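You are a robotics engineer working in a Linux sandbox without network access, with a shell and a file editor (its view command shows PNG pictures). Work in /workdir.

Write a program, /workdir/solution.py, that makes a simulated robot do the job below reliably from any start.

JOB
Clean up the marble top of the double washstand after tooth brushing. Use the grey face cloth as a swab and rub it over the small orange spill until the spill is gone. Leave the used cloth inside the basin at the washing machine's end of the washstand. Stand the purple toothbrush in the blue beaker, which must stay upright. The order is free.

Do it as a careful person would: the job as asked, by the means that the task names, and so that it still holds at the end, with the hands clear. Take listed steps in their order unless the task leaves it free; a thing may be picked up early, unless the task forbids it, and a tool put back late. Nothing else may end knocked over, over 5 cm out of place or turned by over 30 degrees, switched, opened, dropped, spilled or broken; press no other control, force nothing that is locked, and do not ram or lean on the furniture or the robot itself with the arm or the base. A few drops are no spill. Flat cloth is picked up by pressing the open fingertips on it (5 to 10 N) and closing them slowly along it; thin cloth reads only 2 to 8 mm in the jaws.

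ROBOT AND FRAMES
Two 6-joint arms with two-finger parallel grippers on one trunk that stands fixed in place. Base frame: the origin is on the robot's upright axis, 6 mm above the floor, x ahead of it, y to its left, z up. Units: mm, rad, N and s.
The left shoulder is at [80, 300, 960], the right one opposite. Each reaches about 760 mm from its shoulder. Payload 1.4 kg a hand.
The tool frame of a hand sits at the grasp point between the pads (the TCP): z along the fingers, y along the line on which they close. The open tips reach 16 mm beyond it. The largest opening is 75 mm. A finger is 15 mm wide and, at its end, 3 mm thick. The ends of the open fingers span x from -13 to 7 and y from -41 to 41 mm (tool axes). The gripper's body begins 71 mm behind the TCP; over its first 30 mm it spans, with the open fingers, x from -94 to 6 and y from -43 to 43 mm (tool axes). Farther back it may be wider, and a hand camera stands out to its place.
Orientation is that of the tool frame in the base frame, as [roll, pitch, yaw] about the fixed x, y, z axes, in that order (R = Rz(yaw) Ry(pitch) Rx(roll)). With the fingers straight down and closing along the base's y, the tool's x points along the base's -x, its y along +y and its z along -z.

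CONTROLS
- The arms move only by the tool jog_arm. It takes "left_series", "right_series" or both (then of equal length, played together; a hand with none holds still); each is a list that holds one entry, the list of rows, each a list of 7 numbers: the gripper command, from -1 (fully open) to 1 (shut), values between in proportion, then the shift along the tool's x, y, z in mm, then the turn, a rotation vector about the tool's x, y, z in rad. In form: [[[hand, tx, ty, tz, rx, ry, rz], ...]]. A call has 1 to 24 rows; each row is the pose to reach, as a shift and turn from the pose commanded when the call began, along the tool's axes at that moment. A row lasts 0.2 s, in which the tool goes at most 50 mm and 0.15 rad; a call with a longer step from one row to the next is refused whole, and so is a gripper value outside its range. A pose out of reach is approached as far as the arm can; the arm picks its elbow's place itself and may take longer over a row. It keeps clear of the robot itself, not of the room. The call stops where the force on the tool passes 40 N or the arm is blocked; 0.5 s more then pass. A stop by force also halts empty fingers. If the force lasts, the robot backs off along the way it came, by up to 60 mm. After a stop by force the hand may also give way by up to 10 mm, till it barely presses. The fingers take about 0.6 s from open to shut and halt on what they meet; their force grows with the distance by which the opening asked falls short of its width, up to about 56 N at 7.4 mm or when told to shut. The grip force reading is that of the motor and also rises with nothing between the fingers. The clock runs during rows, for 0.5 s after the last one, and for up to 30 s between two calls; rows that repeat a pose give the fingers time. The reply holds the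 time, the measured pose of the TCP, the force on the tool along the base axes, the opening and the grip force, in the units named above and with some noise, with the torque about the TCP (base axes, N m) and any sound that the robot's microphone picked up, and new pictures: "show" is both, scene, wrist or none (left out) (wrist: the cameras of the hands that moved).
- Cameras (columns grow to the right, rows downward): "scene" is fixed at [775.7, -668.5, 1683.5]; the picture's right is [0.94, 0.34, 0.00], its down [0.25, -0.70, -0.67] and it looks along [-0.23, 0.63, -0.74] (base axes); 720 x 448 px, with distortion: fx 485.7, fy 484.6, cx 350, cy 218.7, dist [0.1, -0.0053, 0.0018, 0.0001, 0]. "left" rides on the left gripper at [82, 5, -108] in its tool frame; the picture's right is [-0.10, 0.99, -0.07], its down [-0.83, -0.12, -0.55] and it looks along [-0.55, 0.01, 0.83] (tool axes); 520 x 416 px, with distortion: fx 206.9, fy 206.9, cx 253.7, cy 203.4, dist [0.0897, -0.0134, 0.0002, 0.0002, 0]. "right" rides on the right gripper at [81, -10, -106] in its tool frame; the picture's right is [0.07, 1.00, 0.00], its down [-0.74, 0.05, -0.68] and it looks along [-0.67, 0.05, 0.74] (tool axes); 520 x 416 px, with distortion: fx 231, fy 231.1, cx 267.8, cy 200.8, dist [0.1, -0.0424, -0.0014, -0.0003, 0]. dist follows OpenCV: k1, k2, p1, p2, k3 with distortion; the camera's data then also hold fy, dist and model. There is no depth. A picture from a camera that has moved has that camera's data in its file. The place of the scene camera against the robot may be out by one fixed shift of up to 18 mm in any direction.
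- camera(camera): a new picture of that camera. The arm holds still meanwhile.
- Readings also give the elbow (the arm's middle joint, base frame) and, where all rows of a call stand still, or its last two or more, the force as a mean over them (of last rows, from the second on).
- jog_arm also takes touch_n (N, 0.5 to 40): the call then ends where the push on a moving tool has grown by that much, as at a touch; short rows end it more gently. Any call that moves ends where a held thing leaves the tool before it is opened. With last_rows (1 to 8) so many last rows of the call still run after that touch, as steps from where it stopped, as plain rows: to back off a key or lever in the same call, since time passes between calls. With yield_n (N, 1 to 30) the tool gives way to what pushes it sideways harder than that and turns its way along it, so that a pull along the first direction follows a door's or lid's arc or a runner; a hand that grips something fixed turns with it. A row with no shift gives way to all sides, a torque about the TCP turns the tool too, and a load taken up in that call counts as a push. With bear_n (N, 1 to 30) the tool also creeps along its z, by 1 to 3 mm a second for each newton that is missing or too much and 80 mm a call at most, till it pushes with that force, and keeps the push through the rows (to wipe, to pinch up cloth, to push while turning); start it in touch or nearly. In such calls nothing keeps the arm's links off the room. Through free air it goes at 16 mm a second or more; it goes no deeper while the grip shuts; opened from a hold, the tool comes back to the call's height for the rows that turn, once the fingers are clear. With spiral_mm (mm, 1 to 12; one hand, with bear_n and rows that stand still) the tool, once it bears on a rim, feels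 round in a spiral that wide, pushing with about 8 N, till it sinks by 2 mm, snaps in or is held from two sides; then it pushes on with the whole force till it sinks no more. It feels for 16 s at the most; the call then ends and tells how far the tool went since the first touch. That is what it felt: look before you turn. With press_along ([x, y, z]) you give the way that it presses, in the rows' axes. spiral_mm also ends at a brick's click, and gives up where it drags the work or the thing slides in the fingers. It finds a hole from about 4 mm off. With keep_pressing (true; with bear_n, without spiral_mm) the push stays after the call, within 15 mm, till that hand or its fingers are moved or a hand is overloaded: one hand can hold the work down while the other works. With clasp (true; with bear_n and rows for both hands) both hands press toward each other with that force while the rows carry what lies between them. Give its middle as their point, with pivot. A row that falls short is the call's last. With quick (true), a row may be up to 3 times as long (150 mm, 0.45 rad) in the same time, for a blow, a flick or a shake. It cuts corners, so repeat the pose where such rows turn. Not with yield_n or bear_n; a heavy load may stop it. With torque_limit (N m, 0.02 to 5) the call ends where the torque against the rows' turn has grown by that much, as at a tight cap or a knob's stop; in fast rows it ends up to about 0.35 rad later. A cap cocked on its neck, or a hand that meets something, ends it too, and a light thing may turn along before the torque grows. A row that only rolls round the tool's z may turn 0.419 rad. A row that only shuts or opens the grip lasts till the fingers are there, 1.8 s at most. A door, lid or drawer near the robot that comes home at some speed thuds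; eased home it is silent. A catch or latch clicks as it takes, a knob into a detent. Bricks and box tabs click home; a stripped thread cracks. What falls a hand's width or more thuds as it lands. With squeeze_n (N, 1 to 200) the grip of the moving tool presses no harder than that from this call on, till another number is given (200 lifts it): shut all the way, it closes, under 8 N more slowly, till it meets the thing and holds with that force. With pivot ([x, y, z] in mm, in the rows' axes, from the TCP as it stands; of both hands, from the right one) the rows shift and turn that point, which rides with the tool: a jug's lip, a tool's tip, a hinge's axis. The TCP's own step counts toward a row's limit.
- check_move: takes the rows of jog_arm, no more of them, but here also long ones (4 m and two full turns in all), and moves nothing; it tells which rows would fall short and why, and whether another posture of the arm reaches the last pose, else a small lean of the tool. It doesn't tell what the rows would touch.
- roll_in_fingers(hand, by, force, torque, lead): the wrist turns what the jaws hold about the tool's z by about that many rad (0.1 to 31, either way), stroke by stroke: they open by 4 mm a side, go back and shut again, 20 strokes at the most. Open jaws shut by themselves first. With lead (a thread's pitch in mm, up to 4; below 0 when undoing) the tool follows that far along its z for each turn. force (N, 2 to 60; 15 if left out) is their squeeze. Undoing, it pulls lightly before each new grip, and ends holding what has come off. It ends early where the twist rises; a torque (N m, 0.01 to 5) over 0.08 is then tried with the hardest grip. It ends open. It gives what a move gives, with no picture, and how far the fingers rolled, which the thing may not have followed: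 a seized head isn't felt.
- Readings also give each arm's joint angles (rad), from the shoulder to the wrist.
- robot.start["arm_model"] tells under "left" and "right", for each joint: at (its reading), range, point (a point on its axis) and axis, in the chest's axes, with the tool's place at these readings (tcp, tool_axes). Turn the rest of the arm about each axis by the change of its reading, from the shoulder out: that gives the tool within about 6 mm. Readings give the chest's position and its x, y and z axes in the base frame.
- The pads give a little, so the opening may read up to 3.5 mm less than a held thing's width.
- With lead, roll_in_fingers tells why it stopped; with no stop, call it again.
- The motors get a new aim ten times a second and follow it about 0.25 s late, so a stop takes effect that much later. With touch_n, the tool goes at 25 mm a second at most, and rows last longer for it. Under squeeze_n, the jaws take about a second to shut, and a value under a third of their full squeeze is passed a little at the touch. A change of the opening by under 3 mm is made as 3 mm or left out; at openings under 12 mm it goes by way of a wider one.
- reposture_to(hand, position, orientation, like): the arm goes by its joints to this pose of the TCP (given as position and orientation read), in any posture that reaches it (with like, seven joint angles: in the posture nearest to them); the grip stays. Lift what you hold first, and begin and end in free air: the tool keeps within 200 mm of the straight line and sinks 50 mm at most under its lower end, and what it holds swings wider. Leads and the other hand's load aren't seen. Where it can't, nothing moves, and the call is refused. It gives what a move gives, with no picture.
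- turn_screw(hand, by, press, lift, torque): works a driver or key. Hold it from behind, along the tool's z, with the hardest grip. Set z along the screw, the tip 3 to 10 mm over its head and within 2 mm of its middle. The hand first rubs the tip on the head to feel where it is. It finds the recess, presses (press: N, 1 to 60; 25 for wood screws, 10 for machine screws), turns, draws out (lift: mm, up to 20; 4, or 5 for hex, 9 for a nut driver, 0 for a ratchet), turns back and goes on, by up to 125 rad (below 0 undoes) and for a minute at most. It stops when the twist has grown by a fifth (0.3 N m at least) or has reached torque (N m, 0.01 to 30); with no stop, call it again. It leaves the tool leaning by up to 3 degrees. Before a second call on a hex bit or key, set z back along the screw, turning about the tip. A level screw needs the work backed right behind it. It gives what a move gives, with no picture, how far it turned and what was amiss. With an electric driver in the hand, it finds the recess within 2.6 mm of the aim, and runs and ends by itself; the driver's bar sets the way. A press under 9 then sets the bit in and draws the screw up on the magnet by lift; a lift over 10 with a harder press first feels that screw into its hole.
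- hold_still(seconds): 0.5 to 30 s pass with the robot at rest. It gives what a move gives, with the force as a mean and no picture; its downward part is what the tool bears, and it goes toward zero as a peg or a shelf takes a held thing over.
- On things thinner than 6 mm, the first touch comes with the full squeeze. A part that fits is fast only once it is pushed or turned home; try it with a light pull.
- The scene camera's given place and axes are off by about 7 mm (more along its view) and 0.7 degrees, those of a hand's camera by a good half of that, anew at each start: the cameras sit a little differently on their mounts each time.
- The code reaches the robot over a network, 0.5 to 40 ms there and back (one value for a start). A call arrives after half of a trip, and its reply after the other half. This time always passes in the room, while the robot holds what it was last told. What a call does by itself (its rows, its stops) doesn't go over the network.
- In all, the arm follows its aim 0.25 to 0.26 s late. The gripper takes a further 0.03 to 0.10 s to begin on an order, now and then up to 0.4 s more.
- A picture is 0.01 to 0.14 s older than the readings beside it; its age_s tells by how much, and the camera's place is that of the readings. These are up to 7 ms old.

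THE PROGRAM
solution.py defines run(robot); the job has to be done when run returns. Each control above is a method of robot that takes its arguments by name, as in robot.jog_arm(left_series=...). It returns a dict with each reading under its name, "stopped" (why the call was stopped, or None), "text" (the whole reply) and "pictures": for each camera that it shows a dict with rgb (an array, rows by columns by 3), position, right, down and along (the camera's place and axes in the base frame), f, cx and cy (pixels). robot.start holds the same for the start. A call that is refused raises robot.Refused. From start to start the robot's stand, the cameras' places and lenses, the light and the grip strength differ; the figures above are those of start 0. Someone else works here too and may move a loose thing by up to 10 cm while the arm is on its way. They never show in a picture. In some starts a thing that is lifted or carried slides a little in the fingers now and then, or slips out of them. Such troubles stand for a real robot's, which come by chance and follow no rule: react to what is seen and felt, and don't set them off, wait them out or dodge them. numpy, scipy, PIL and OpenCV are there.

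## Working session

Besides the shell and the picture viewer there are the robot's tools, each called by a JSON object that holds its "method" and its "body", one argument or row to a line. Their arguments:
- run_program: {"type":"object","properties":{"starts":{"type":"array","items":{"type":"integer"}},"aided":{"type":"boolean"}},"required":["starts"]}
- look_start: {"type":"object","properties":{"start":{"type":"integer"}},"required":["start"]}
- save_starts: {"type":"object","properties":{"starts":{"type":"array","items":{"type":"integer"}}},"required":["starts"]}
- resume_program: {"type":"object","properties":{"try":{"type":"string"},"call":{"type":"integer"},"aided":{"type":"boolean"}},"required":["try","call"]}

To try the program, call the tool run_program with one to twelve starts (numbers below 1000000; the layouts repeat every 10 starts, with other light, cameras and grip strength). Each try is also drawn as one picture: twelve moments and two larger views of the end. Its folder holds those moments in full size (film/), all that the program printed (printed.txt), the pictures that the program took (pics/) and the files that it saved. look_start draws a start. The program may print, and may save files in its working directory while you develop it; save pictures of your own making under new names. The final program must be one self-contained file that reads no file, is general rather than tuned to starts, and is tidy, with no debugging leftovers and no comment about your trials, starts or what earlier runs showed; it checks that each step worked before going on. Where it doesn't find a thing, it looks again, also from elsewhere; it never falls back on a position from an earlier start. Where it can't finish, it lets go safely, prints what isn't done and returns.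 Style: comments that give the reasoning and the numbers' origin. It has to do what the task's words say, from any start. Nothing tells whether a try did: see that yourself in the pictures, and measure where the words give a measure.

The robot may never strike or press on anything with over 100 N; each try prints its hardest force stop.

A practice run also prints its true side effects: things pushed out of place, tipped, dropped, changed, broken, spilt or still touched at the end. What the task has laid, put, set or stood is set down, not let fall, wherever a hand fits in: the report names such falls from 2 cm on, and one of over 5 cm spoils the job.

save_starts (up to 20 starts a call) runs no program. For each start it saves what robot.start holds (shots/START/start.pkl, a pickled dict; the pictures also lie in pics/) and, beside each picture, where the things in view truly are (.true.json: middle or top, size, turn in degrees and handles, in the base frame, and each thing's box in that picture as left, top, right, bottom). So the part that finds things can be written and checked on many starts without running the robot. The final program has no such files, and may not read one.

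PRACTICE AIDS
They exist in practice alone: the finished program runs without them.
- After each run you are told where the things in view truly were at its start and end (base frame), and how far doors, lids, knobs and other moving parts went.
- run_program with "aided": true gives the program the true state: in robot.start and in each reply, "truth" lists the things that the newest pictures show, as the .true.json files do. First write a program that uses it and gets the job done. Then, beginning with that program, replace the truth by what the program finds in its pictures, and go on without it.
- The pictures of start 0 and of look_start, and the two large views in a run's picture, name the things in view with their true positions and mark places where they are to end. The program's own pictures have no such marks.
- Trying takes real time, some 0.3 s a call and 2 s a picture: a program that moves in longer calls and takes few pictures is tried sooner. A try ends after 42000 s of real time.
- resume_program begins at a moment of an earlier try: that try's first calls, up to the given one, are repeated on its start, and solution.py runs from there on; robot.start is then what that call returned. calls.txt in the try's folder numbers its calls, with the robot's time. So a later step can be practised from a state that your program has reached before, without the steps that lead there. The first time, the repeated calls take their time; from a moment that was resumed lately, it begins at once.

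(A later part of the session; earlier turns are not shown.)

```bash
cd /workdir && ls && cat src/a_head.py
```

```text
dev
pics
runs
shots
solution.py
src
start0
tab.py
"""Clean up the washstand: brush into the beaker, spill wiped off, cloth into the basin.

The brush goes first, because it lies so near the spill that the swab would sweep it
off the top.  The arms are soft and their readings are off by some degrees, so every
fine move is aimed by what a camera sees beside the hand, and every height is felt.
Units are mm, rad and N, in the base frame unless a name or comment says otherwise.
"""
from collections import namedtuple
from itertools import product

import cv2
import numpy as np
from scipy.optimize import least_squares
from scipy.spatial.transform import Rotation

# Shapes of the things, measured in pictures.  Sizes may be off by some percent.
HANDLE_LENGTH = 110.0     # the purple part of the brush, from its butt to its neck
HANDLE_RADIUS = 6.0
BRISTLES_AT = 169.0       # from the butt to the middle of the bristles
NECK_AT = 128.0           # from the butt to where a 15 mm finger fits on the bare neck
BEAKER_HEIGHT = 105.0
BEAKER_RADII = (32.0, 39.5)   # at its foot and at its rim
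BEAKER_FLOOR = 5.0        # thickness of its bottom
RIM_HEIGHT = 22.0         # a basin's rim over the marble
BASIN_DEPTH = 121.0       # a basin's floor under the marble
DRAIN_RADIUS = 30.0

# Where things are sought: ahead of the robot and within its reach, which leaves out
# their images in the mirror, and at any height that a washstand can have.
SEARCH_X = (270.0, 900.0)
SEARCH_Y = (-850.0, 650.0)
SEARCH_Z = (800.0, 930.0)

TIP = np.array([0.0, 0.0, 16.0])          # the fingertips in the tool frame
UP = np.array([0.0, 0.0, 1.0])
FLAT = np.array([1.0, 1.0, 0.0])
FINGERS_DOWN = np.diag([-1.0, 1.0, -1.0])

Pose = namedtuple("Pose", "p R")          # place of the TCP, and the tool's axes as columns
Brush = namedtuple("Brush", "butt axis")  # end of the handle, and the way to the head


class Trouble(Exception):
    """A step did not work; the message says what was seen or felt."""


def unit(v):
    return np.asarray(v, float) / np.linalg.norm(v)


def length(v):
    return np.linalg.norm(v, axis=-1)


def turn(vector):
    return Rotation.from_rotvec(vector).as_matrix()


def turn_between(start, end):
    return Rotation.from_matrix(end @ start.T).as_rotvec()


def level_way(heading):
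    return np.array([np.cos(heading), np.sin(heading), 0.0])


def at_height(point, z):
    return np.array([point[0], point[1], z])


def attitude(heading, lean, roll=0.0):
    """Tool axes with the fingers leaning outward from straight down, toward heading."""
    return Rotation.from_euler("ZYZ", [heading, -lean, roll]).as_matrix() @ FINGERS_DOWN


def shifted(pose, by):
    return Pose(pose.p + by, pose.R)


def circle(centre, radius, count=24):
    angles = np.arange(count) * 2 * np.pi / count
    return centre + radius * np.c_[np.cos(angles), np.sin(angles), np.zeros(count)]


def in_search(points):
    x, y = points[..., 0], points[..., 1]
    return (SEARCH_X[0] < x) & (x < SEARCH_X[1]) & (SEARCH_Y[0] < y) & (y < SEARCH_Y[1])
```

```bash
cd /workdir && cat src/b_see.py
```

```text
# ------------------------------------------------------------------------------ seeing

class Picture:
    """A picture with its camera's geometry and two colour maps that ignore shading.

    purple is log(red * blue) / 2 - log(green) and orange is log(red / blue).  Both are
    0 on marble and ceramic, because the colours are first balanced on these.  balls
    holds the robot as rows of x, y, z and radius, to tell what it hides.
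    """

    def __init__(self, data, balls, gain=None):
        self.eye = np.array(data["position"], float)
        self.axes = np.array([data["right"], data["down"], data["along"]], float)
        self.lens = np.array([[data["f"], 0, data["cx"]],
                              [0, data.get("fy", data["f"]), data["cy"]], [0, 0, 1.0]])
        self.dist = np.array(data.get("dist", np.zeros(5)), float)
        self.balls = balls[length(balls[:, :3] - self.eye) > balls[:, 3] + 10]
        rgb = cv2.GaussianBlur(np.asarray(data["rgb"], np.float32), (0, 0), 0.8)
        self.size = np.array(rgb.shape[1::-1])
        self.gain = self.white_balance(rgb) if gain is None else gain
        # Adding 6 grey levels calms the grain in the dark; clipped pixels have no colour.
        red, green, blue = np.moveaxis(np.log(rgb * self.gain + 6), 2, 0)
        sound = rgb.max(axis=2) < 248
        self.purple = ((red + blue) / 2 - green) * sound
        self.orange = (red - blue) * sound
        self.light = (red + green + blue) / 3

    def white_balance(self, rgb):
        """Gains that turn the brighter half of the washstand's top grey."""
        pixels = np.mgrid[0:self.size[0]:4, 0:self.size[1]:4].reshape(2, -1).T
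        on_top = in_search(self.on_level(pixels, np.mean(SEARCH_Z)))
        if on_top.sum() > 200:
            pixels = pixels[on_top]
        colours = rgb[pixels[:, 1], pixels[:, 0]] + 1
        colours = colours[colours.max(axis=1) < 248]
        grey = colours.mean(axis=1)
        return np.median((grey[:, None] / colours)[grey >= np.median(grey)], axis=0)

    def pixels(self, points):
        """Where points show; those behind or far beside the lens come out at -1."""
        x, y, depth = np.moveaxis((points - self.eye) @ self.axes.T, -1, 0)
        x, y = x / np.maximum(depth, 1), y / np.maximum(depth, 1)
        k1, k2, p1, p2, k3 = self.dist
        r2 = x * x + y * y
        bend = 1 + r2 * (k1 + r2 * (k2 + r2 * k3))
        bent = np.stack([x * bend + 2 * p1 * x * y + p2 * (r2 + 2 * x * x),
                         y * bend + 2 * p2 * x * y + p1 * (r2 + 2 * y * y)], axis=-1)
        ahead = ((depth > 1) & (r2 < 3))[..., None]
        return np.where(ahead, bent * np.diag(self.lens)[:2] + self.lens[:2, 2], -1.0)

    def rays(self, pixels):
        pixels = np.asarray(pixels, float)
        plain = cv2.undistortPoints(pixels.reshape(-1, 1, 2).copy(), self.lens, self.dist)
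        rays = np.c_[plain[:, 0], np.ones(len(plain))] @ self.axes
        return (rays / length(rays)[:, None]).reshape(pixels.shape[:-1] + (3,))

    def on_level(self, pixels, z):
        rays = self.rays(pixels)
        return self.eye + rays * (z - self.eye[2]) / np.minimum(rays[..., 2:], -1e-3)

    def pixel_size(self, points):
        return (points - self.eye) @ self.axes[2] / self.lens[0, 0]

    def pixel_area(self, points):
        """The area of a level surface that one pixel covers at these points."""
        height = np.abs(self.eye[2] - points[..., 2])
        return self.pixel_size(points) ** 3 * self.lens[0, 0] / np.maximum(height, 1)

    def sample(self, image, points):
        where = self.pixels(points).astype(np.float32)
        values = cv2.remap(image, where.reshape(len(where), -1, 2), None, cv2.INTER_LINEAR)
        return values.reshape(where.shape[:-1])

    def shows(self, points):
        """Whether each point is inside the picture and not behind the robot."""
        where = self.pixels(points)
        inside = np.all((where > 1) & (where < self.size - 2), axis=-1)
        sight, centres = points - self.eye, self.balls[:, :3] - self.eye
        far = length(sight)[..., None]
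        along = (sight / far) @ centres.T
        within = length(centres) ** 2 - along ** 2 < self.balls[:, 3] ** 2
        return inside & ~np.any(within & (along > 0) & (along < far), axis=-1)


def blobs(mask, least):
    """The pixels of each connected patch that has at least so many."""
    count, labels, stats, _ = cv2.connectedComponentsWithStats(mask.astype(np.uint8))
    return [np.argwhere(labels == i)[:, ::-1] for i in range(1, count)
            if stats[i, cv2.CC_STAT_AREA] >= least]


def level_grid(centre, reach, step):
    """A square of points round centre, for a view from above at a known scale."""
    steps = np.arange(-reach, reach + step / 2, step)
    x, y = np.meshgrid(steps, steps, indexing="ij")
    return centre + np.stack([x, y, np.zeros_like(x)], axis=-1)


def best(rated):
    """The thing with the lowest cost among (cost, thing) pairs, or None."""
    return min(rated, key=lambda pair: pair[0])[1] if rated else None


def find_spill(picture, top):
    """The middle of the spill: a compact orange patch with grey marble all round it.

    The wooden floor is as orange, but its patches border on the robot or are far larger.
    """
    found = []
    for blob in blobs(picture.orange > 0.2, 25):      # the spill has 0.4 to 0.9
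        points = picture.on_level(blob, top)
        areas = picture.pixel_area(points)
        middle = np.average(points, axis=0, weights=areas)
        radius = length(points - middle).max()
        if not (in_search(middle) and areas.sum() > 500 and radius < 65):
            continue
        ring = circle(middle, radius + 12)
        marble = picture.shows(ring) & (np.abs(picture.sample(picture.orange, ring)) < 0.12)
        if marble.mean() > 0.7:
            found.append((-areas.sum() * marble.mean(), middle))
    return best(found)


def find_brush(picture, top):
    """The brush lying on the top: a thin purple bar, with lilac bristles beyond one end."""
    found = []
    for blob in blobs(picture.purple > 0.13, 30):     # handle 0.25 to 0.6, cloth 0.06
        strength = picture.purple[blob[:, 1], blob[:, 0]]
        blob = blob[strength > 0.5 * np.percentile(strength, 90)]
        points = picture.on_level(blob, top + HANDLE_RADIUS)
        middle = points.mean(axis=0)
        if not in_search(middle) or len(points) < 20:
            continue
        axis = np.linalg.svd(points - middle, full_matrices=False)[2][0]
        side = np.cross(UP, axis)
        along = (points - middle) @ axis
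        misfit = abs(np.ptp(along) / HANDLE_LENGTH - 1)
        # A 12 mm bar spreads by 3.5 mm plus blur; the 65 mm soap bottle by about 19 mm.
        if misfit > 0.3 or np.std((points - middle) @ side) > 8:
            continue
        middle = middle + axis * (along.max() + along.min()) / 2
        heads = [head_evidence(picture, middle, way) for way in (axis, -axis)]
        if abs(heads[0] - heads[1]) > 0.04:
            axis = axis if heads[0] > heads[1] else -axis
            # Reckon from the neck's end of the handle, as the fingers go next to that.
            butt = middle + axis * (np.ptp(along) / 2 - HANDLE_LENGTH)
            found.append((misfit, Brush(butt, axis)))
    return best(found)


def head_evidence(picture, middle, axis):
    """How much the picture shows lilac bristles and a pale neck that way from a handle."""
    butt = middle - axis * HANDLE_LENGTH / 2
    patch = level_grid(butt + axis * BRISTLES_AT + 5 * UP, 16, 2)
    lilac = np.percentile(picture.sample(picture.purple, patch), 90)
    along, across = np.meshgrid(np.arange(118, 150, 4), np.arange(-14, 15, 2), indexing="ij")
    strip = butt + along[..., None] * axis + across[..., None] * np.cross(UP, axis)
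    profile = picture.sample(picture.light, strip).mean(axis=0)
    ridge = profile[5:-5].max() - max(profile[:5].min(), profile[-5:].min())
    return min(lilac, 0.15) + 0.3 * np.clip(ridge, 0, 0.3)


def find_beaker(picture, top):
    """The middle of the rim of an upright beaker, fitted to a blue patch's outline."""
    ways = circle(np.zeros(3), 1.0, 20)[:, :2].T
    shape = np.r_[circle(np.zeros(3), BEAKER_RADII[0], 36),
                  circle(BEAKER_HEIGHT * UP, BEAKER_RADII[1], 36)]
    found = []
    # Blue is orange's opposite; the purple things are bluish too, but rich in purple.
    blue = -picture.orange - 2 * np.maximum(picture.purple, 0)
    for blob in blobs(blue > 0.16, 250):
        seed = picture.on_level(blob.mean(axis=0), top + BEAKER_HEIGHT / 2)
        if not in_search(seed):
            continue
        extent, scale = (blob @ ways).max(axis=0), picture.pixel_size(seed)

        def misfit(foot, extent=extent, scale=scale):
            outline = (picture.pixels(foot + shape) @ ways).max(axis=0)
            # The foot is only loosely tied to the top: the camera's pitch may be off.
            return np.r_[(outline - extent) * scale, 0.15 * (foot[2] - top)]

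        fit = least_squares(misfit, at_height(seed, top), loss="soft_l1", f_scale=1.5)
        error = np.abs(fit.fun[:-1]).mean()
        if error < 3.0 and abs(fit.x[2] - top) < 50:
            found.append((error, fit.x + BEAKER_HEIGHT * UP))
    return best(found)


def cloth_mask(picture):
    """The cloth's grey has a purple tinge of about 0.06; stains add some orange."""
    purple = cv2.GaussianBlur(picture.purple, (0, 0), 2)
    orange = cv2.GaussianBlur(picture.orange, (0, 0), 2)
    mask = (purple > 0.03) & (purple < 0.13) & (np.abs(orange) < 0.17)
    return cv2.morphologyEx(mask.astype(np.uint8), cv2.MORPH_OPEN, np.ones((5, 5), np.uint8))


def find_cloth(picture, level):
    """The middle of the cloth, taken to lie at about that level."""
    found = []
    for blob in blobs(cloth_mask(picture), 150):
        points = picture.on_level(blob, level)
        keep = picture.shows(points) & in_search(points)
        if keep.mean() < 0.4:
            continue
        areas = picture.pixel_area(points[keep])
        middle = np.average(points[keep], axis=0, weights=areas)
        spread = np.average(length(points[keep] - middle), weights=areas)
        # Spread out it covers 17000 mm2, crumpled a quarter of that.
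        if 2500 < areas.sum() < 30000 and spread < 75:
            tinge = np.median(picture.purple[blob[keep, 1], blob[keep, 0]])
            found.append((-min(areas.sum(), 8000) * (tinge - 0.03), middle))
    return best(found)


def find_drain(picture, top, near):
    """The drain within 200 mm of near: a dark disc in smooth, bright ceramic."""
    step = 3.0
    grid = level_grid(at_height(near, top - BASIN_DEPTH), 260, step)
    light = picture.sample(picture.light, grid)
    radius = length(level_grid(np.zeros(3), 2 * DRAIN_RADIUS, step))

    def mean_over(image, inner, outer):
        band = ((radius >= inner * DRAIN_RADIUS) & (radius <= outer * DRAIN_RADIUS))
        return cv2.filter2D(image.astype(np.float32), -1, band / band.sum())

    ceramic = mean_over(light, 1.4, 1.9)
    rough = np.sqrt(np.maximum(mean_over(light ** 2, 1.4, 1.9) - ceramic ** 2, 0))
    score = ceramic - mean_over(light, 0.0, 1.0) - 2 * rough
    score[mean_over(picture.shows(grid), 0.0, 1.5) < 0.99] = 0
    score[length((grid - near) * FLAT) > 200] = 0
    peak = np.unravel_index(np.argmax(score), score.shape)
    return grid[peak] if score[peak] > 0.2 else None


def find_held_butt(picture, brush):
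    """Where the butt of the held brush shows, as a point at the depth it is expected at.

    A bar like the handle's last 70 mm is shifted and tilted across the line of sight
    till it is most purple, against its two flanks and against the air beyond its end.
    The flanks keep it off the broad purple soap bottle.
    """
    sight = unit(brush.butt - picture.eye)
    if not picture.shows(brush.butt + np.outer([-10, 15, 40], brush.axis)).all():
        return None
    step, found = 1.5, []
    offsets = level_grid(np.zeros(3), 120, step)
    for tilt in np.arange(-0.45, 0.46, 0.075):
        across = turn(sight * tilt) @ np.cross(sight, brush.axis)
        shown = 70 * length(across)
        across = unit(across)
        grid = brush.butt + offsets[..., :2] @ np.array([np.cross(across, sight), across])
        purple = picture.sample(np.clip(picture.purple, 0, 0.5), grid)
        x, y, _ = np.moveaxis(level_grid(np.zeros(3), 72, step), 2, 0)
        bar, left, right, end, beyond = (
            cv2.filter2D(purple, -1, part / part.sum())
            for part in ((x > x0) & (x < x1) & (abs(y - y0) < 4) for x0, x1, y0 in (
                (0, shown, 0), (0, shown, 14), (0, shown, -14), (0, 15, 0), (-15, 0, 0))))
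        score = np.minimum(bar - np.maximum(left, right), 2 * (end - beyond)) + end - beyond
        score[length(offsets) > 50] = 0
        peak = np.unravel_index(np.argmax(score), score.shape)
        if score[peak] > 0.15:
            found.append((-score[peak], grid[peak]))
    return best(found)
```

```bash
cd /workdir && cat src/c_arm.py && cat dev/base.py
```

```text
# ------------------------------------------------------------------------------ moving

class Linkage:
    """One arm's geometry, from robot.start["arm_model"].

    A turret carries three parallel hinges (shoulder, elbow, wrist); the last two axes
    cross in one point, the wrist's centre.  So each pose has one posture, in closed form.
    """
    JOINTS = [0, 1, 3, 4, 5, 6]       # the model's third joint is fixed

    def __init__(self, model, chest):
        self.points = np.array(model["point"])[self.JOINTS] + chest
        self.hinges = np.array([unit(model["axis"][i]) for i in self.JOINTS])
        self.angles = np.array(model["at"])[self.JOINTS]
        self.limits = np.array(model["range"])[self.JOINTS]
        self.tool = Pose(np.array(model["tcp"]) + chest, np.array(model["tool_axes"]).T)
        self.turret, shoulder, elbow, wrist, swivel, flange = self.points
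        centre = swivel + self.hinges[4] * ((flange - swivel) @ self.hinges[4])
        self.centre = self.tool.R.T @ (centre - self.tool.p)
        self.shoulder = (length((shoulder - self.turret) * FLAT), shoulder[2])
        self.links = length(np.array([elbow - shoulder, wrist - elbow, centre - wrist]))
        mirror = np.sign(self.hinges[0, 2])
        self.signs = np.array([mirror, 1, 1, 1, -mirror, -mirror])
        self.zero = self.angles - self.signs * self.bends(self.tool)

    def bends(self, pose):
        """The geometric angles of the joints for a pose, or None if it is too far."""
        upper, fore, last = self.links
        x, y, z = pose.p + pose.R @ self.centre - self.turret * FLAT
        heading = np.arctan2(y, x)
        hand = turn(-heading * UP) @ pose.R @ FINGERS_DOWN
        pitch, swivel, roll = Rotation.from_matrix(hand).as_euler("YXZ")
        out = np.hypot(x, y) - self.shoulder[0] + last * np.sin(pitch)
        up = z - self.shoulder[1] + last * np.cos(pitch)
        cosine = (out ** 2 + up ** 2 - upper ** 2 - fore ** 2) / (2 * upper * fore)
        if abs(cosine) > 1:
            return None
        elbow = np.arccos(cosine)
        shoulder = np.arctan2(out, up) - np.arctan2(fore * np.sin(elbow), upper + fore * cosine)
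        return np.array([heading, shoulder, elbow, np.pi + pitch - shoulder - elbow, swivel, roll])

    def posture(self, pose):
        bends = self.bends(pose)
        return None if bends is None else self.zero + self.signs * bends

    def slack(self, *poses):
        """The least angle that the poses leave to a joint's limit or a straight elbow."""
        least = np.inf
        for pose in poses:
            posture = self.posture(pose)
            if posture is None:
                return -1.0
            least = min(least, *(posture - self.limits[:, 0]), *(self.limits[:, 1] - posture),
                        posture[2] - self.zero[2] - 0.25)
        return least

    def forward(self, posture):
        """The tool's pose and the joints' places in a posture."""
        points, axes = np.r_[self.points, [self.tool.p]], self.tool.R
        for i in reversed(range(6)):
            swing = turn(self.hinges[i] * (posture[i] - self.angles[i]))
            points[i + 1:] = points[i] + (points[i + 1:] - points[i]) @ swing.T
            axes = swing @ axes
        return Pose(points[6], axes), points[:6]


def hand_balls(pose, opening):
    """The hand as balls (x, y, z, radius): tapering fingers, body, wrist and camera."""
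    balls = [[-44, 0, -130, 36], [-44, 0, -166, 42], [20, 0, -122, 10], [88, 0, -116, 20]]
    for side in (-1, 1):
        balls += [[x, side * (opening / 2 + y), z, radius] for x, y, z, radius in
                  ((-1, 2, 9, 7), (-5, 6, -8, 11), (-11, 11, -28, 16), (-18, 17, -50, 22))]
        balls += [[x, side * 22, -86, 30] for x in (-22, -66)]
    balls = np.array(balls, float)
    return np.c_[pose.p + balls[:, :3] @ pose.R.T, balls[:, 3]]


def arm_balls(linkage, posture, opening):
    """A whole arm as balls; its links and motors are about 90 mm thick."""
    pose, joints = linkage.forward(posture)
    centres = np.r_[np.linspace(joints[1], joints[2], 6), np.linspace(joints[2], joints[3], 6),
                    [joints[4]]]
    return np.r_[np.c_[centres, np.full(len(centres), 48.0)], hand_balls(pose, opening)]


import numpy as np, pickle
from scipy.spatial.transform import Rotation as Rot
np.set_printoptions(precision=1, suppress=True, linewidth=200)
DOWN=np.diag([-1.,1,-1]); UP=np.array([0,0,1.])
def Rz(a): return Rot.from_euler('z',a).as_matrix()
def Ry(a): return Rot.from_euler('y',a).as_matrix()
def Rx(a): return Rot.from_euler('x',a).as_matrix()
def rv(R): return Rot.from_matrix(R).as_rotvec()
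def mat(w): return Rot.from_rotvec(w).as_matrix()
def unit(v): return np.asarray(v,float)/np.linalg.norm(v)
def att(head,lean,roll=0): return Rz(head)@Ry(-lean)@Rz(roll)@DOWN
def wrap(a): return (a+np.pi)%(2*np.pi)-np.pi
class Kin:
    def __init__(s,m,chest):
        u=[0,1,3,4,5,6]
        s.P=np.array(m['point'])[u]+chest; s.A=np.array([unit(m['axis'][i]) for i in u]); s.q0=np.array(m['at'])[u]
        s.lim=np.array(m['range'])[u]; s.p0=np.array(m['tcp'])+chest; s.R0=np.array(m['tool_axes']).T
        s.base=s.P[0]; s.off=np.linalg.norm((s.P[1]-s.P[0])[:2]); s.zs=s.P[1][2]
        s.l1=np.linalg.norm(s.P[2]-s.P[1]); s.l2=np.linalg.norm(s.P[3]-s.P[2])
        W=s.P[4]+s.A[4]*((s.P[5]-s.P[4])@s.A[4]); s.l3=np.linalg.norm(W-s.P[3]); s.w=s.R0.T@(W-s.p0)
        s.sg=np.array([np.sign(s.A[0][2]),1,1,1,-np.sign(s.A[0][2]),-np.sign(s.A[0][2])])
        s.z=np.zeros(6); s.z=s.q0-s.ik(s.p0,s.R0)
    def fk(s,q):
        p,R=s.p0,s.R0
        for i in range(5,-1,-1):
            M=mat(s.A[i]*(q[i]-s.q0[i])); p=s.P[i]+M@(p-s.P[i]); R=M@R
        return p,R
    def ik(s,p,R):
        W=p+R@s.w-s.base*[1,1,0]; h=np.arctan2(W[1],W[0])
        a,b,c=Rot.from_matrix(Rz(-h)@R@DOWN).as_euler('YXZ')
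        r=np.hypot(W[0],W[1])-s.off+s.l3*np.sin(a); z=W[2]-s.zs+s.l3*np.cos(a)
        k=(r*r+z*z-s.l1**2-s.l2**2)/(2*s.l1*s.l2)
        if abs(k)>1: return None
        e=np.arccos(k); sh=np.arctan2(r,z)-np.arctan2(s.l2*np.sin(e),s.l1+s.l2*k)
        return s.z+s.sg*np.array([h,sh,e,np.pi+a-sh-e,b,c])
    def margin(s,p,R):
        q=s.ik(np.asarray(p,float),R)
        if q is None: return -1.
        return min((q-s.lim[:,0]).min(),(s.lim[:,1]-q).min(),q[2]-s.z[2]-.25)
class Arm:
    def __init__(s,b,h):
        s.b=b; s.h=h; s.k=Kin(b.r['arm_model'][h],np.array(b.r['chest position'])); s.g=-1; s.p,s.R=s.pose()
    def pose(s): return np.array(s.b.r[s.h+'_position']),Rot.from_euler('xyz',s.b.r[s.h+'_orientation']).as_matrix()
    def head(s,p): return np.arctan2(p[1]-s.k.base[1],p[0]-s.k.base[0])
    def st(s,tag=''):
        r=s.b.r;h=s.h; p,R=s.pose()
        print(f'[{len(s.b.log)-1}]',tag,h[0],'t',r['time'],'p',p,'e',p-s.p,np.degrees(rv(R@s.R.T)),'F',r[h+'_contact_force'],s.b.log[-1][1].get(h+'_mean force',''),'w',r[h+'_gripper_width'],(r['stopped'] or '')[:90])
    def play(s,poses,grips=None,**k):
        k.setdefault('show','none')
        for i in range(0,len(poses),24):
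            part=poses[i:i+24]; gs=[s.g]*len(part) if grips is None else grips[i:i+24]
            rows=[list(map(float,[g,*(s.R.T@(p-s.p)),*rv(s.R.T@R)])) for g,(p,R) in zip(gs,part)]
            r=s.b.up(s.b.robot.jog_arm(**{s.h+'_series':[rows]},**k),'jog'); s.g=gs[-1]
            p0=s.p; s.p,s.R=part[-1]
            if any('out of reach' in x for x in r): print('OUT OF REACH'); s.p,s.R=s.pose()
            if r['stopped']:
                if np.linalg.norm(s.p-p0)>1: d=unit(s.p-p0); s.p=p0+d*((s.pose()[0]-p0)@d)
                break
        return r
    def go(s,p,R=None,step=35,tag='',hold=0,**k):
        p=np.array(p,float); R=s.R if R is None else R; w=rv(R@s.R.T)
        n=int(max(1,np.ceil(np.linalg.norm(p-s.p)/step),np.ceil(np.linalg.norm(w)/.12)))
        poses=[(s.p+(p-s.p)*t,mat(w*t)@s.R) for t in np.arange(1,n+1)/n]
        if min(s.k.margin(*x) for x in poses)<0:
            q0,q1=s.k.ik(s.p,s.R),s.k.ik(p,R); print('joint path',s.k.margin(p,R)); n*=2
            poses=[s.k.fk(q0+(q1-q0)*t) for t in np.arange(1,n)/n]+[(p,R)]
        r=s.play(poses+[poses[-1]]*hold,**k); s.st(tag); return r
    def settle(s,p,R,n=3,gain=.7,tol=2.5):
        for _ in range(n):
            pm,Rm=s.pose()
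            if np.linalg.norm(p-pm)<tol: break
            s.go(s.p+gain*(p-pm),mat(gain*rv(R@Rm.T))@s.R,tag=f'settle from {pm-p}')
    def reset(s,p=None,R=None):
        if p is None: p,R=s.pose()
        s.b.up(s.b.robot.reposture_to(hand=s.h,position=list(map(float,p)),orientation=list(Rot.from_matrix(R).as_euler('xyz'))),'rep'); s.p,s.R=p,R; s.st('reset')
    def view(s,T,dist,zmin):
        for dd in (0,40,80,120,180,240):
          for lean in np.arange(-.1,1.3,.05):
            R=att(s.head(T),lean); p=T-R@(np.array([82,0,-106])+(dist+dd)*unit([-.29,0,1]))
            if p[2]>zmin and s.k.margin(p,R)>.06: return p,R
    def touch(s,n=12,step=8):
        for i in range(n):
            z=s.pose()[0][2]; s.go(s.p-step*UP,hold=2,tag='touch')
            if i and z-s.pose()[0][2]<.3*step: break
    def grip(s,g,n=1,**k): r=s.play([(s.p,s.R)]*n,list(np.linspace(s.g,g,n+1)[1:]),**k); s.st('grip'); return r
class B:
    def __init__(s,robot):
        s.robot=robot; s.r={}; s.log=[]; s.T={}; s.up(robot.start,'start'); s.L=Arm(s,'left'); s.Rr=Arm(s,'right')
    def up(s,r,tag):
        s.r.update(r); s.log.append((tag,r))
        for x in r.get('truth') or []: s.T[x['name']]=x
        return r
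    def cam(s,*cs,tag='cam'):
        for c in cs: s.up(s.robot.camera(camera=c),tag)
    def hold(s,t=.5): return s.up(s.robot.hold_still(seconds=t),'hold')
    def save(s): pickle.dump(s.log,open('log.pkl','wb'))
def run(robot):
    import sys,traceback
    b=B(robot); so=sys.stdout; sys.stdout=open('out.txt','w')
    try: go(b,robot)
    except Exception as e: traceback.print_exc(file=sys.stdout); print('CRASH',repr(e)[:100],file=so)
    finally: b.save(); sys.stdout.close(); sys.stdout=so
```

```bash
cd /workdir && cat dev/aided.py && cat dev/ev.py dev/geo.py dev/t6.py dev/mont.py
```

```text
def axis(t):
    a=np.radians(t['yaw']); return np.array([np.cos(a),np.sin(a),0])
def tb(b,a):
    t=b.T['toothbrush']; p,R=a.pose(); print('   brush',{k:t[k] for k in t if k not in('name','box','size')},'in tool',R.T@(t['centre']-p),'toolx',np.degrees(np.arctan2(R[1,0],R[0,0])).round(1),np.degrees(np.arcsin(R[2,0])).round(1))
def tc(b,a):
    t=b.T['grey face cloth']; p,R=a.pose(); print('   cloth',t['centre']-p,(t['own_corners']-p).round().tolist(),t['lies_open'])
def grasp(G,u,al,dy):
    u=Rz(dy)@u; x=-u*np.cos(al)+UP*np.sin(al); z=-UP*np.cos(al)-u*np.sin(al); R=np.c_[x,np.cross(z,x),z]
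    return G-R@[0,0,16]+9*np.sin(al)*UP,R
def place(a,C,e,al,lean,dh):
    hd=a.head(C)+dh; d=np.array([np.cos(hd),np.sin(hd),0]); out=[]
    for off,ln in ((-90*d+40*UP,lean),(25*UP,lean+.15),(-25*UP+3*d,lean+.1),(-92*UP+18*d,lean)):
        R=att(hd,np.pi/2-al+ln); out.append((C+off-R@e,R))
    return out
def plan(b):
    t=b.T['toothbrush']; z0=t['foot_top_z'][0]; u=axis(t); G=np.array(t['centre'])+36*u; G[2]=z0
    C=np.array(b.T['rinsing beaker']['centre']); C[2]=z0+105; best=[]
    for a in (b.L,b.Rr):
      for al in (.45,.35,.25,.15,.05):
        for dy in (0,.1,-.1,.2,-.2):
            p,R=grasp(G,u,al,dy)
            if min(a.k.margin(p,R),a.k.margin(p+35*UP,R))<.05: continue
            e=R.T@(G-Rz(dy)@u*127+5*UP-p)
            for lean in (.25,.35,.45):
                if min(a.k.margin(*x) for x in place(a,C,e,al,lean,0))>.05:
                    best.append((abs(al-.35)+2*abs(dy)+lean,a.h,al,dy,lean,a,p,R,e)); break
    best.sort(key=lambda x:x[0]); print([x[:5] for x in best[:1]],set(x[1] for x in best))
    return best[0]+(C,z0)
def park(a): a.go([300,a.k.base[1]*1.1,1080],att(0,.35))

def brush(b):
    _,h,al,dy,lean,a,p,R,e,C,z0=plan(b); o=b.Rr if a is b.L else b.L
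    a.go(*a.view(np.array(b.T['toothbrush']['centre']),230,z0+90)); b.cam(h,tag='brushview')
    _,h,al,dy,lean,a,p,R,e,C,z0=plan(b)
    a.g=-.1; a.go(p+35*UP,R); a.settle(p+35*UP,R,2); b.cam(h,tag='hover')
    _,h,al,dy,lean,a,p,R,e,C,z0=plan(b)
    a.settle(p+20*UP,R,2,gain=1)
    a.touch(); b.cam(h,tag='touch'); a.grip(1,3); tb(b,a)
    a.go(p+30*UP); b.cam(h,tag='held'); tb(b,a)
    o.go(*o.view(C,480,z0+120))
    a.go(*a.view(C-50*UP,330,z0+170)); b.cam(h,tag='beakerview'); tb(b,a)
    C[:2]=b.T['rinsing beaker']['centre'][:2]
    for i,(p,R) in enumerate(place(a,C,e,al,lean,0)):
        a.go(p,R,step=20)
        if i==1: a.settle(p,R,2); b.cam('scene','right','left',tag='over'); tb(b,a)
        if i==3: a.settle(p,R,1); tb(b,a)
    a.go(a.pose()[0]+3*UP); a.grip(.1,4); tb(b,a)
    a.go(a.p+35*UP-10*a.R[:,2]); a.go(a.p-70*a.R[:,2]+30*UP); park(o); a.g=-1
    a.go(*a.view(C-30*UP,350,z0+200)); b.cam(h,'scene',tag='stood'); tb(b,a)
    park(a)
    return z0
def go(b,robot):
    for a,sg in ((b.L,1),(b.Rr,-1)):
        a.go([a.p[0],a.p[1],max(a.p[2],960)]); park(a)
    b.cam('scene','left','right',tag='park')
    z0=brush(b)
    a=b.Rr; h='right'; a.g=-1
    t=b.T['right basin']; Rw=Rz(np.radians(t['yaw']+90)); O=np.array(t['top']); O[2]=z0; S=O+Rw@[-138,357,0]
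    a.go(*a.view(S,240,z0+70)); b.cam(h,tag='spillview')
    a.go(*a.view(O+[0,0,-110],380,z0+110)); b.cam(h,tag='basinview')
    c=np.array(b.T['grey face cloth']['centre']); a.go(*a.view(c,250,z0+120)); b.cam(h,tag='clothview')
    c=np.array(b.T['grey face cloth']['centre']); c[2]=b.T['grey face cloth']['top_z']; c+=Rw@[-5,0,0]
    for lean in np.arange(0,.6,.03):
        R=att(a.head(c),lean,np.radians(t['yaw']+90)-a.head(c)); p=c-R@[-3,0,16]
        if a.k.margin(p+25*UP,R)>.05: break
    a.go(p+25*UP,R); b.cam(h,tag='clothhover'); a.touch()
    a.go(a.p-6*UP,hold=2); a.grip(1,10); tc(b,a)
    a.go(a.pose()[0]+25*UP)
    a.go(c+125*UP,att(a.head(c),.4)); b.cam(h,tag='clothheld'); tc(b,a)
    b.L.go(*b.L.view(S,480,z0+170)); b.cam('left','scene',tag='wiped')
    for lean in np.arange(0,1,.03):
        R=att(a.head(S),lean,ROLL); p=S-R@[-3,0,16]; d=Rz(a.head(S))[:,0]
        if min(a.k.margin(p+40*UP,R),a.k.margin(p+30*d,R))>.05: break
    print('lean',lean); Lp=(b.L.p,b.L.R); park(b.L); away=(a.p,a.R)
    for k in range(4):
        a.go(p+120*UP,att(a.head(S),lean+.2,ROLL))
        a.go(p+30*UP,R,step=15); a.touch(); tc(b,a); a.go(a.p-15*UP,hold=3); q=a.p
        a.play([(q+25*np.array([np.cos(t),np.sin(t),0])*(i<23),R) for i,t in enumerate(np.arange(24)*np.pi/6)]); a.st('wipe'); tc(b,a)
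        a.go(p+120*UP,att(a.head(S),lean+.2,ROLL)); M=Rz(-.45); a.go(a.k.base+M@(a.p-a.k.base),M@a.R); b.cam('scene',tag='wiped')
    b.cam(h,tag='clothheld')
    D=O+Rw@[-15,55,-121]
    for lean in np.arange(0,1,.03):
        R=att(a.head(D),lean,ROLL); p=D-R@[-3,0,16]
        if a.k.margin(p+140*UP,R)>.05: break
    a.go(p+240*UP,att(a.head(D),lean+.2,ROLL))
    a.go(p+140*UP,R); a.go(p+45*UP,R,step=15); a.touch(); tc(b,a); a.go(a.pose()[0]+22*UP); a.grip(0,4); tc(b,a)
    a.go(p+140*UP,R); a.g=-1; a.go(p+240*UP,att(a.head(D),lean+.2,ROLL)); a.go(*a.view(O+[0,0,-110],380,z0+110)); b.cam(h,tag='laid'); park(a); b.cam('scene',tag='laid')
    b.L.go(*Lp); b.cam('left',tag='wiped')
ROLL=1.5
import sys,glob,pickle,os
from geo import frame,truth,shot,Rot
from mont import mont
exec(''.join(open(f).read() for f in sorted(glob.glob('/workdir/src/[a-c]_*.py'))))
np.set_printoptions(precision=0,suppress=True,linewidth=220)
def pics(L):
    st={}; T={}; gains={}
    lk={h:Linkage(L[0][1]['arm_model'][h],np.array(L[0][1]['chest position'])) for h in('left','right')}
    for k,(t,r) in enumerate(L):
        st.update(r)
        for x in r.get('truth') or []: T[x['name']]=x
        for n,c in (r.get('pictures') or {}).items():
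            balls=np.vstack([arm_balls(lk[h],np.array(st[h+'_joint angles'])[Linkage.JOINTS],st[h+'_gripper_width']) for h in lk])
            p=Picture(c,balls,gains.get(n)); p.rgb=c['rgb']
            if k: gains[n]=p.gain
            yield k,t,n,p,dict(st),dict(T)
def f3(v): return '--' if v is None else '('+','.join('%d'%round(x) for x in v)+')'
import numpy as np, cv2, pickle, json
from scipy.spatial.transform import Rotation as Rot
np.set_printoptions(precision=1, suppress=True, linewidth=200)
def K(c): return np.array([[c['f'],0,c['cx']],[0,c.get('fy',c['f']),c['cy']],[0,0,1.]])
def RC(c): return np.array([c['right'],c['down'],c['along']],float)
def proj(c,P):
    P=(np.atleast_2d(P)-c['position'])@RC(c).T
    return cv2.projectPoints(P,np.zeros(3),np.zeros(3),K(c),np.array(c['dist'],float))[0][:,0]
def ray(c,uv):
    n=cv2.undistortPoints(np.array(uv,float).reshape(-1,1,2),K(c),np.array(c['dist'],float))[:,0]
    return np.c_[n,np.ones(len(n))]@RC(c)
def onz(c,uv,z):
    d=ray(c,uv); return c['position']+d*((z-c['position'][2])/d[:,2:])
def truth(i):
    T={}
    for c in ('scene','left','right'):
        for t in json.load(open(f'/workdir/shots/{i}/pics/000_{c}.true.json'))['things']: T[t['name']]=t
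    return T
def shot(i): return pickle.load(open(f'/workdir/shots/{i}/start.pkl','rb'))
def frame(i):
    T=truth(i%10); b=np.array(T['right basin']['top']); a=np.radians(T['right basin']['yaw']+90)
    z=T['toothbrush']['foot_top_z'][0]
    return np.array([b[0],b[1],z]),Rot.from_euler('z',a).as_matrix()
def ortho(c,o,R,xs,ys,dz=0):
    X,Y=np.meshgrid(xs,ys,indexing='ij'); P=np.stack([X,Y,X*0+dz],-1).reshape(-1,3)@R.T+o
    uv=proj(c,P).reshape(*X.shape,2).astype(np.float32)
    return cv2.remap(c['rgb'],uv[...,0],uv[...,1],cv2.INTER_CUBIC)
from ev import *
for f in sorted(glob.glob('/workdir/runs/007_*/log.pkl')):
    L=pickle.load(open(f,'rb')); i=int(f.split('start')[1].split('/')[0]); o,R=frame(i); T0=truth(i); top=o[2]
    S=o+R@[-138,357,0]; C=at_height(T0['rinsing beaker']['centre'],top+105); u=level_way(np.radians(T0['toothbrush']['yaw'])); Bt=T0['toothbrush']['centre']-91*u; D=o+R@[20,0,-121]
    out={k:[] for k in('spill','brush','beaker','cloth','drain','held')}
    d=lambda a,b,n=2:f3(None if a is None else (a-b)[:n])
    for k,t,n,p,st,T in pics(L):
        tag=t[:6]+'.'+n[0]
        if t=='park': tag=n[0]
        if t in('park','spillview'): out['spill'].append(tag+d(find_spill(p,top),S))
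        if t in('park','brushview','hover','touch'):
            b=find_brush(p,top); out['brush'].append(tag+('--' if b is None else d(b.butt+128*b.axis,Bt+128*u)+'%d'%np.degrees(np.arctan2(np.cross(u,b.axis)[2],u@b.axis))))
        if t=='held': h=n
        if t in('park','beakerview','stood') or t=='over' and n!=h: out['beaker'].append(tag+d(find_beaker(p,top),at_height(T['rinsing beaker']['centre'],top+105),3))
        if t in('park','clothview','clothhover') and n!='left': out['cloth'].append(tag+d(find_cloth(p,top+12),T0['grey face cloth']['centre']))
        if t in('park','clothview','basinview') and n!='left': out['drain'].append(tag+d(find_drain(p,top,S+[150,-350,0]),D))
        if t=='over' and n!=h:
            tb=T['toothbrush']; a=np.radians(tb['tilt']); ax=level_way(np.radians(tb['yaw']))*abs(np.cos(a))+UP*np.sin(a); E=tb['centre']-91*ax
            e=find_held_butt(p,Brush(E+[8,-8,8],unit(ax+[.05,0,0]))); c=find_beaker(p,top)
            if e is None or c is None: out['held'].append(tag+f3(e)+f3(c))
            else:
                s=unit(E-p.eye); P=np.eye(3)-np.outer(s,s); s2=unit(e-p.eye); P=np.eye(3)-np.outer(s2,s2); out['held'].append(tag+f3(P@((e-c)-(E-C))))
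    print(i,'\n'.join(k+' '+' '.join(v) for k,v in out.items()))
import cv2,sys,numpy as np,os
def mont(files,out,cols=3,w=None,labels=None):
    ims=[cv2.imread(f) if isinstance(f,str) else f for f in files]
    w=w or 520; h=max(int(im.shape[0]*w/im.shape[1]) for im in ims)
    T=[]
    for k,(f,im) in enumerate(zip(files,ims)):
        im=cv2.resize(im,(w,int(im.shape[0]*w/im.shape[1])),interpolation=cv2.INTER_AREA if w<im.shape[1] else cv2.INTER_CUBIC)
        t=np.zeros((h,w,3),np.uint8); t[:im.shape[0]]=im
        lab=labels[k] if labels else (os.path.basename(f)[:-4] if isinstance(f,str) else str(k))
        cv2.putText(t,lab,(4,16),0,.5,(0,255,255),1); T.append(t)
    while len(T)%cols: T.append(np.zeros_like(T[0]))
    cv2.imwrite(out,np.vstack([np.hstack(T[i:i+cols]) for i in range(0,len(T),cols)]))
if __name__=='__main__':
    mont(sys.argv[3:],'/workdir/pics/m.png',int(sys.argv[1]),int(sys.argv[2]))
```

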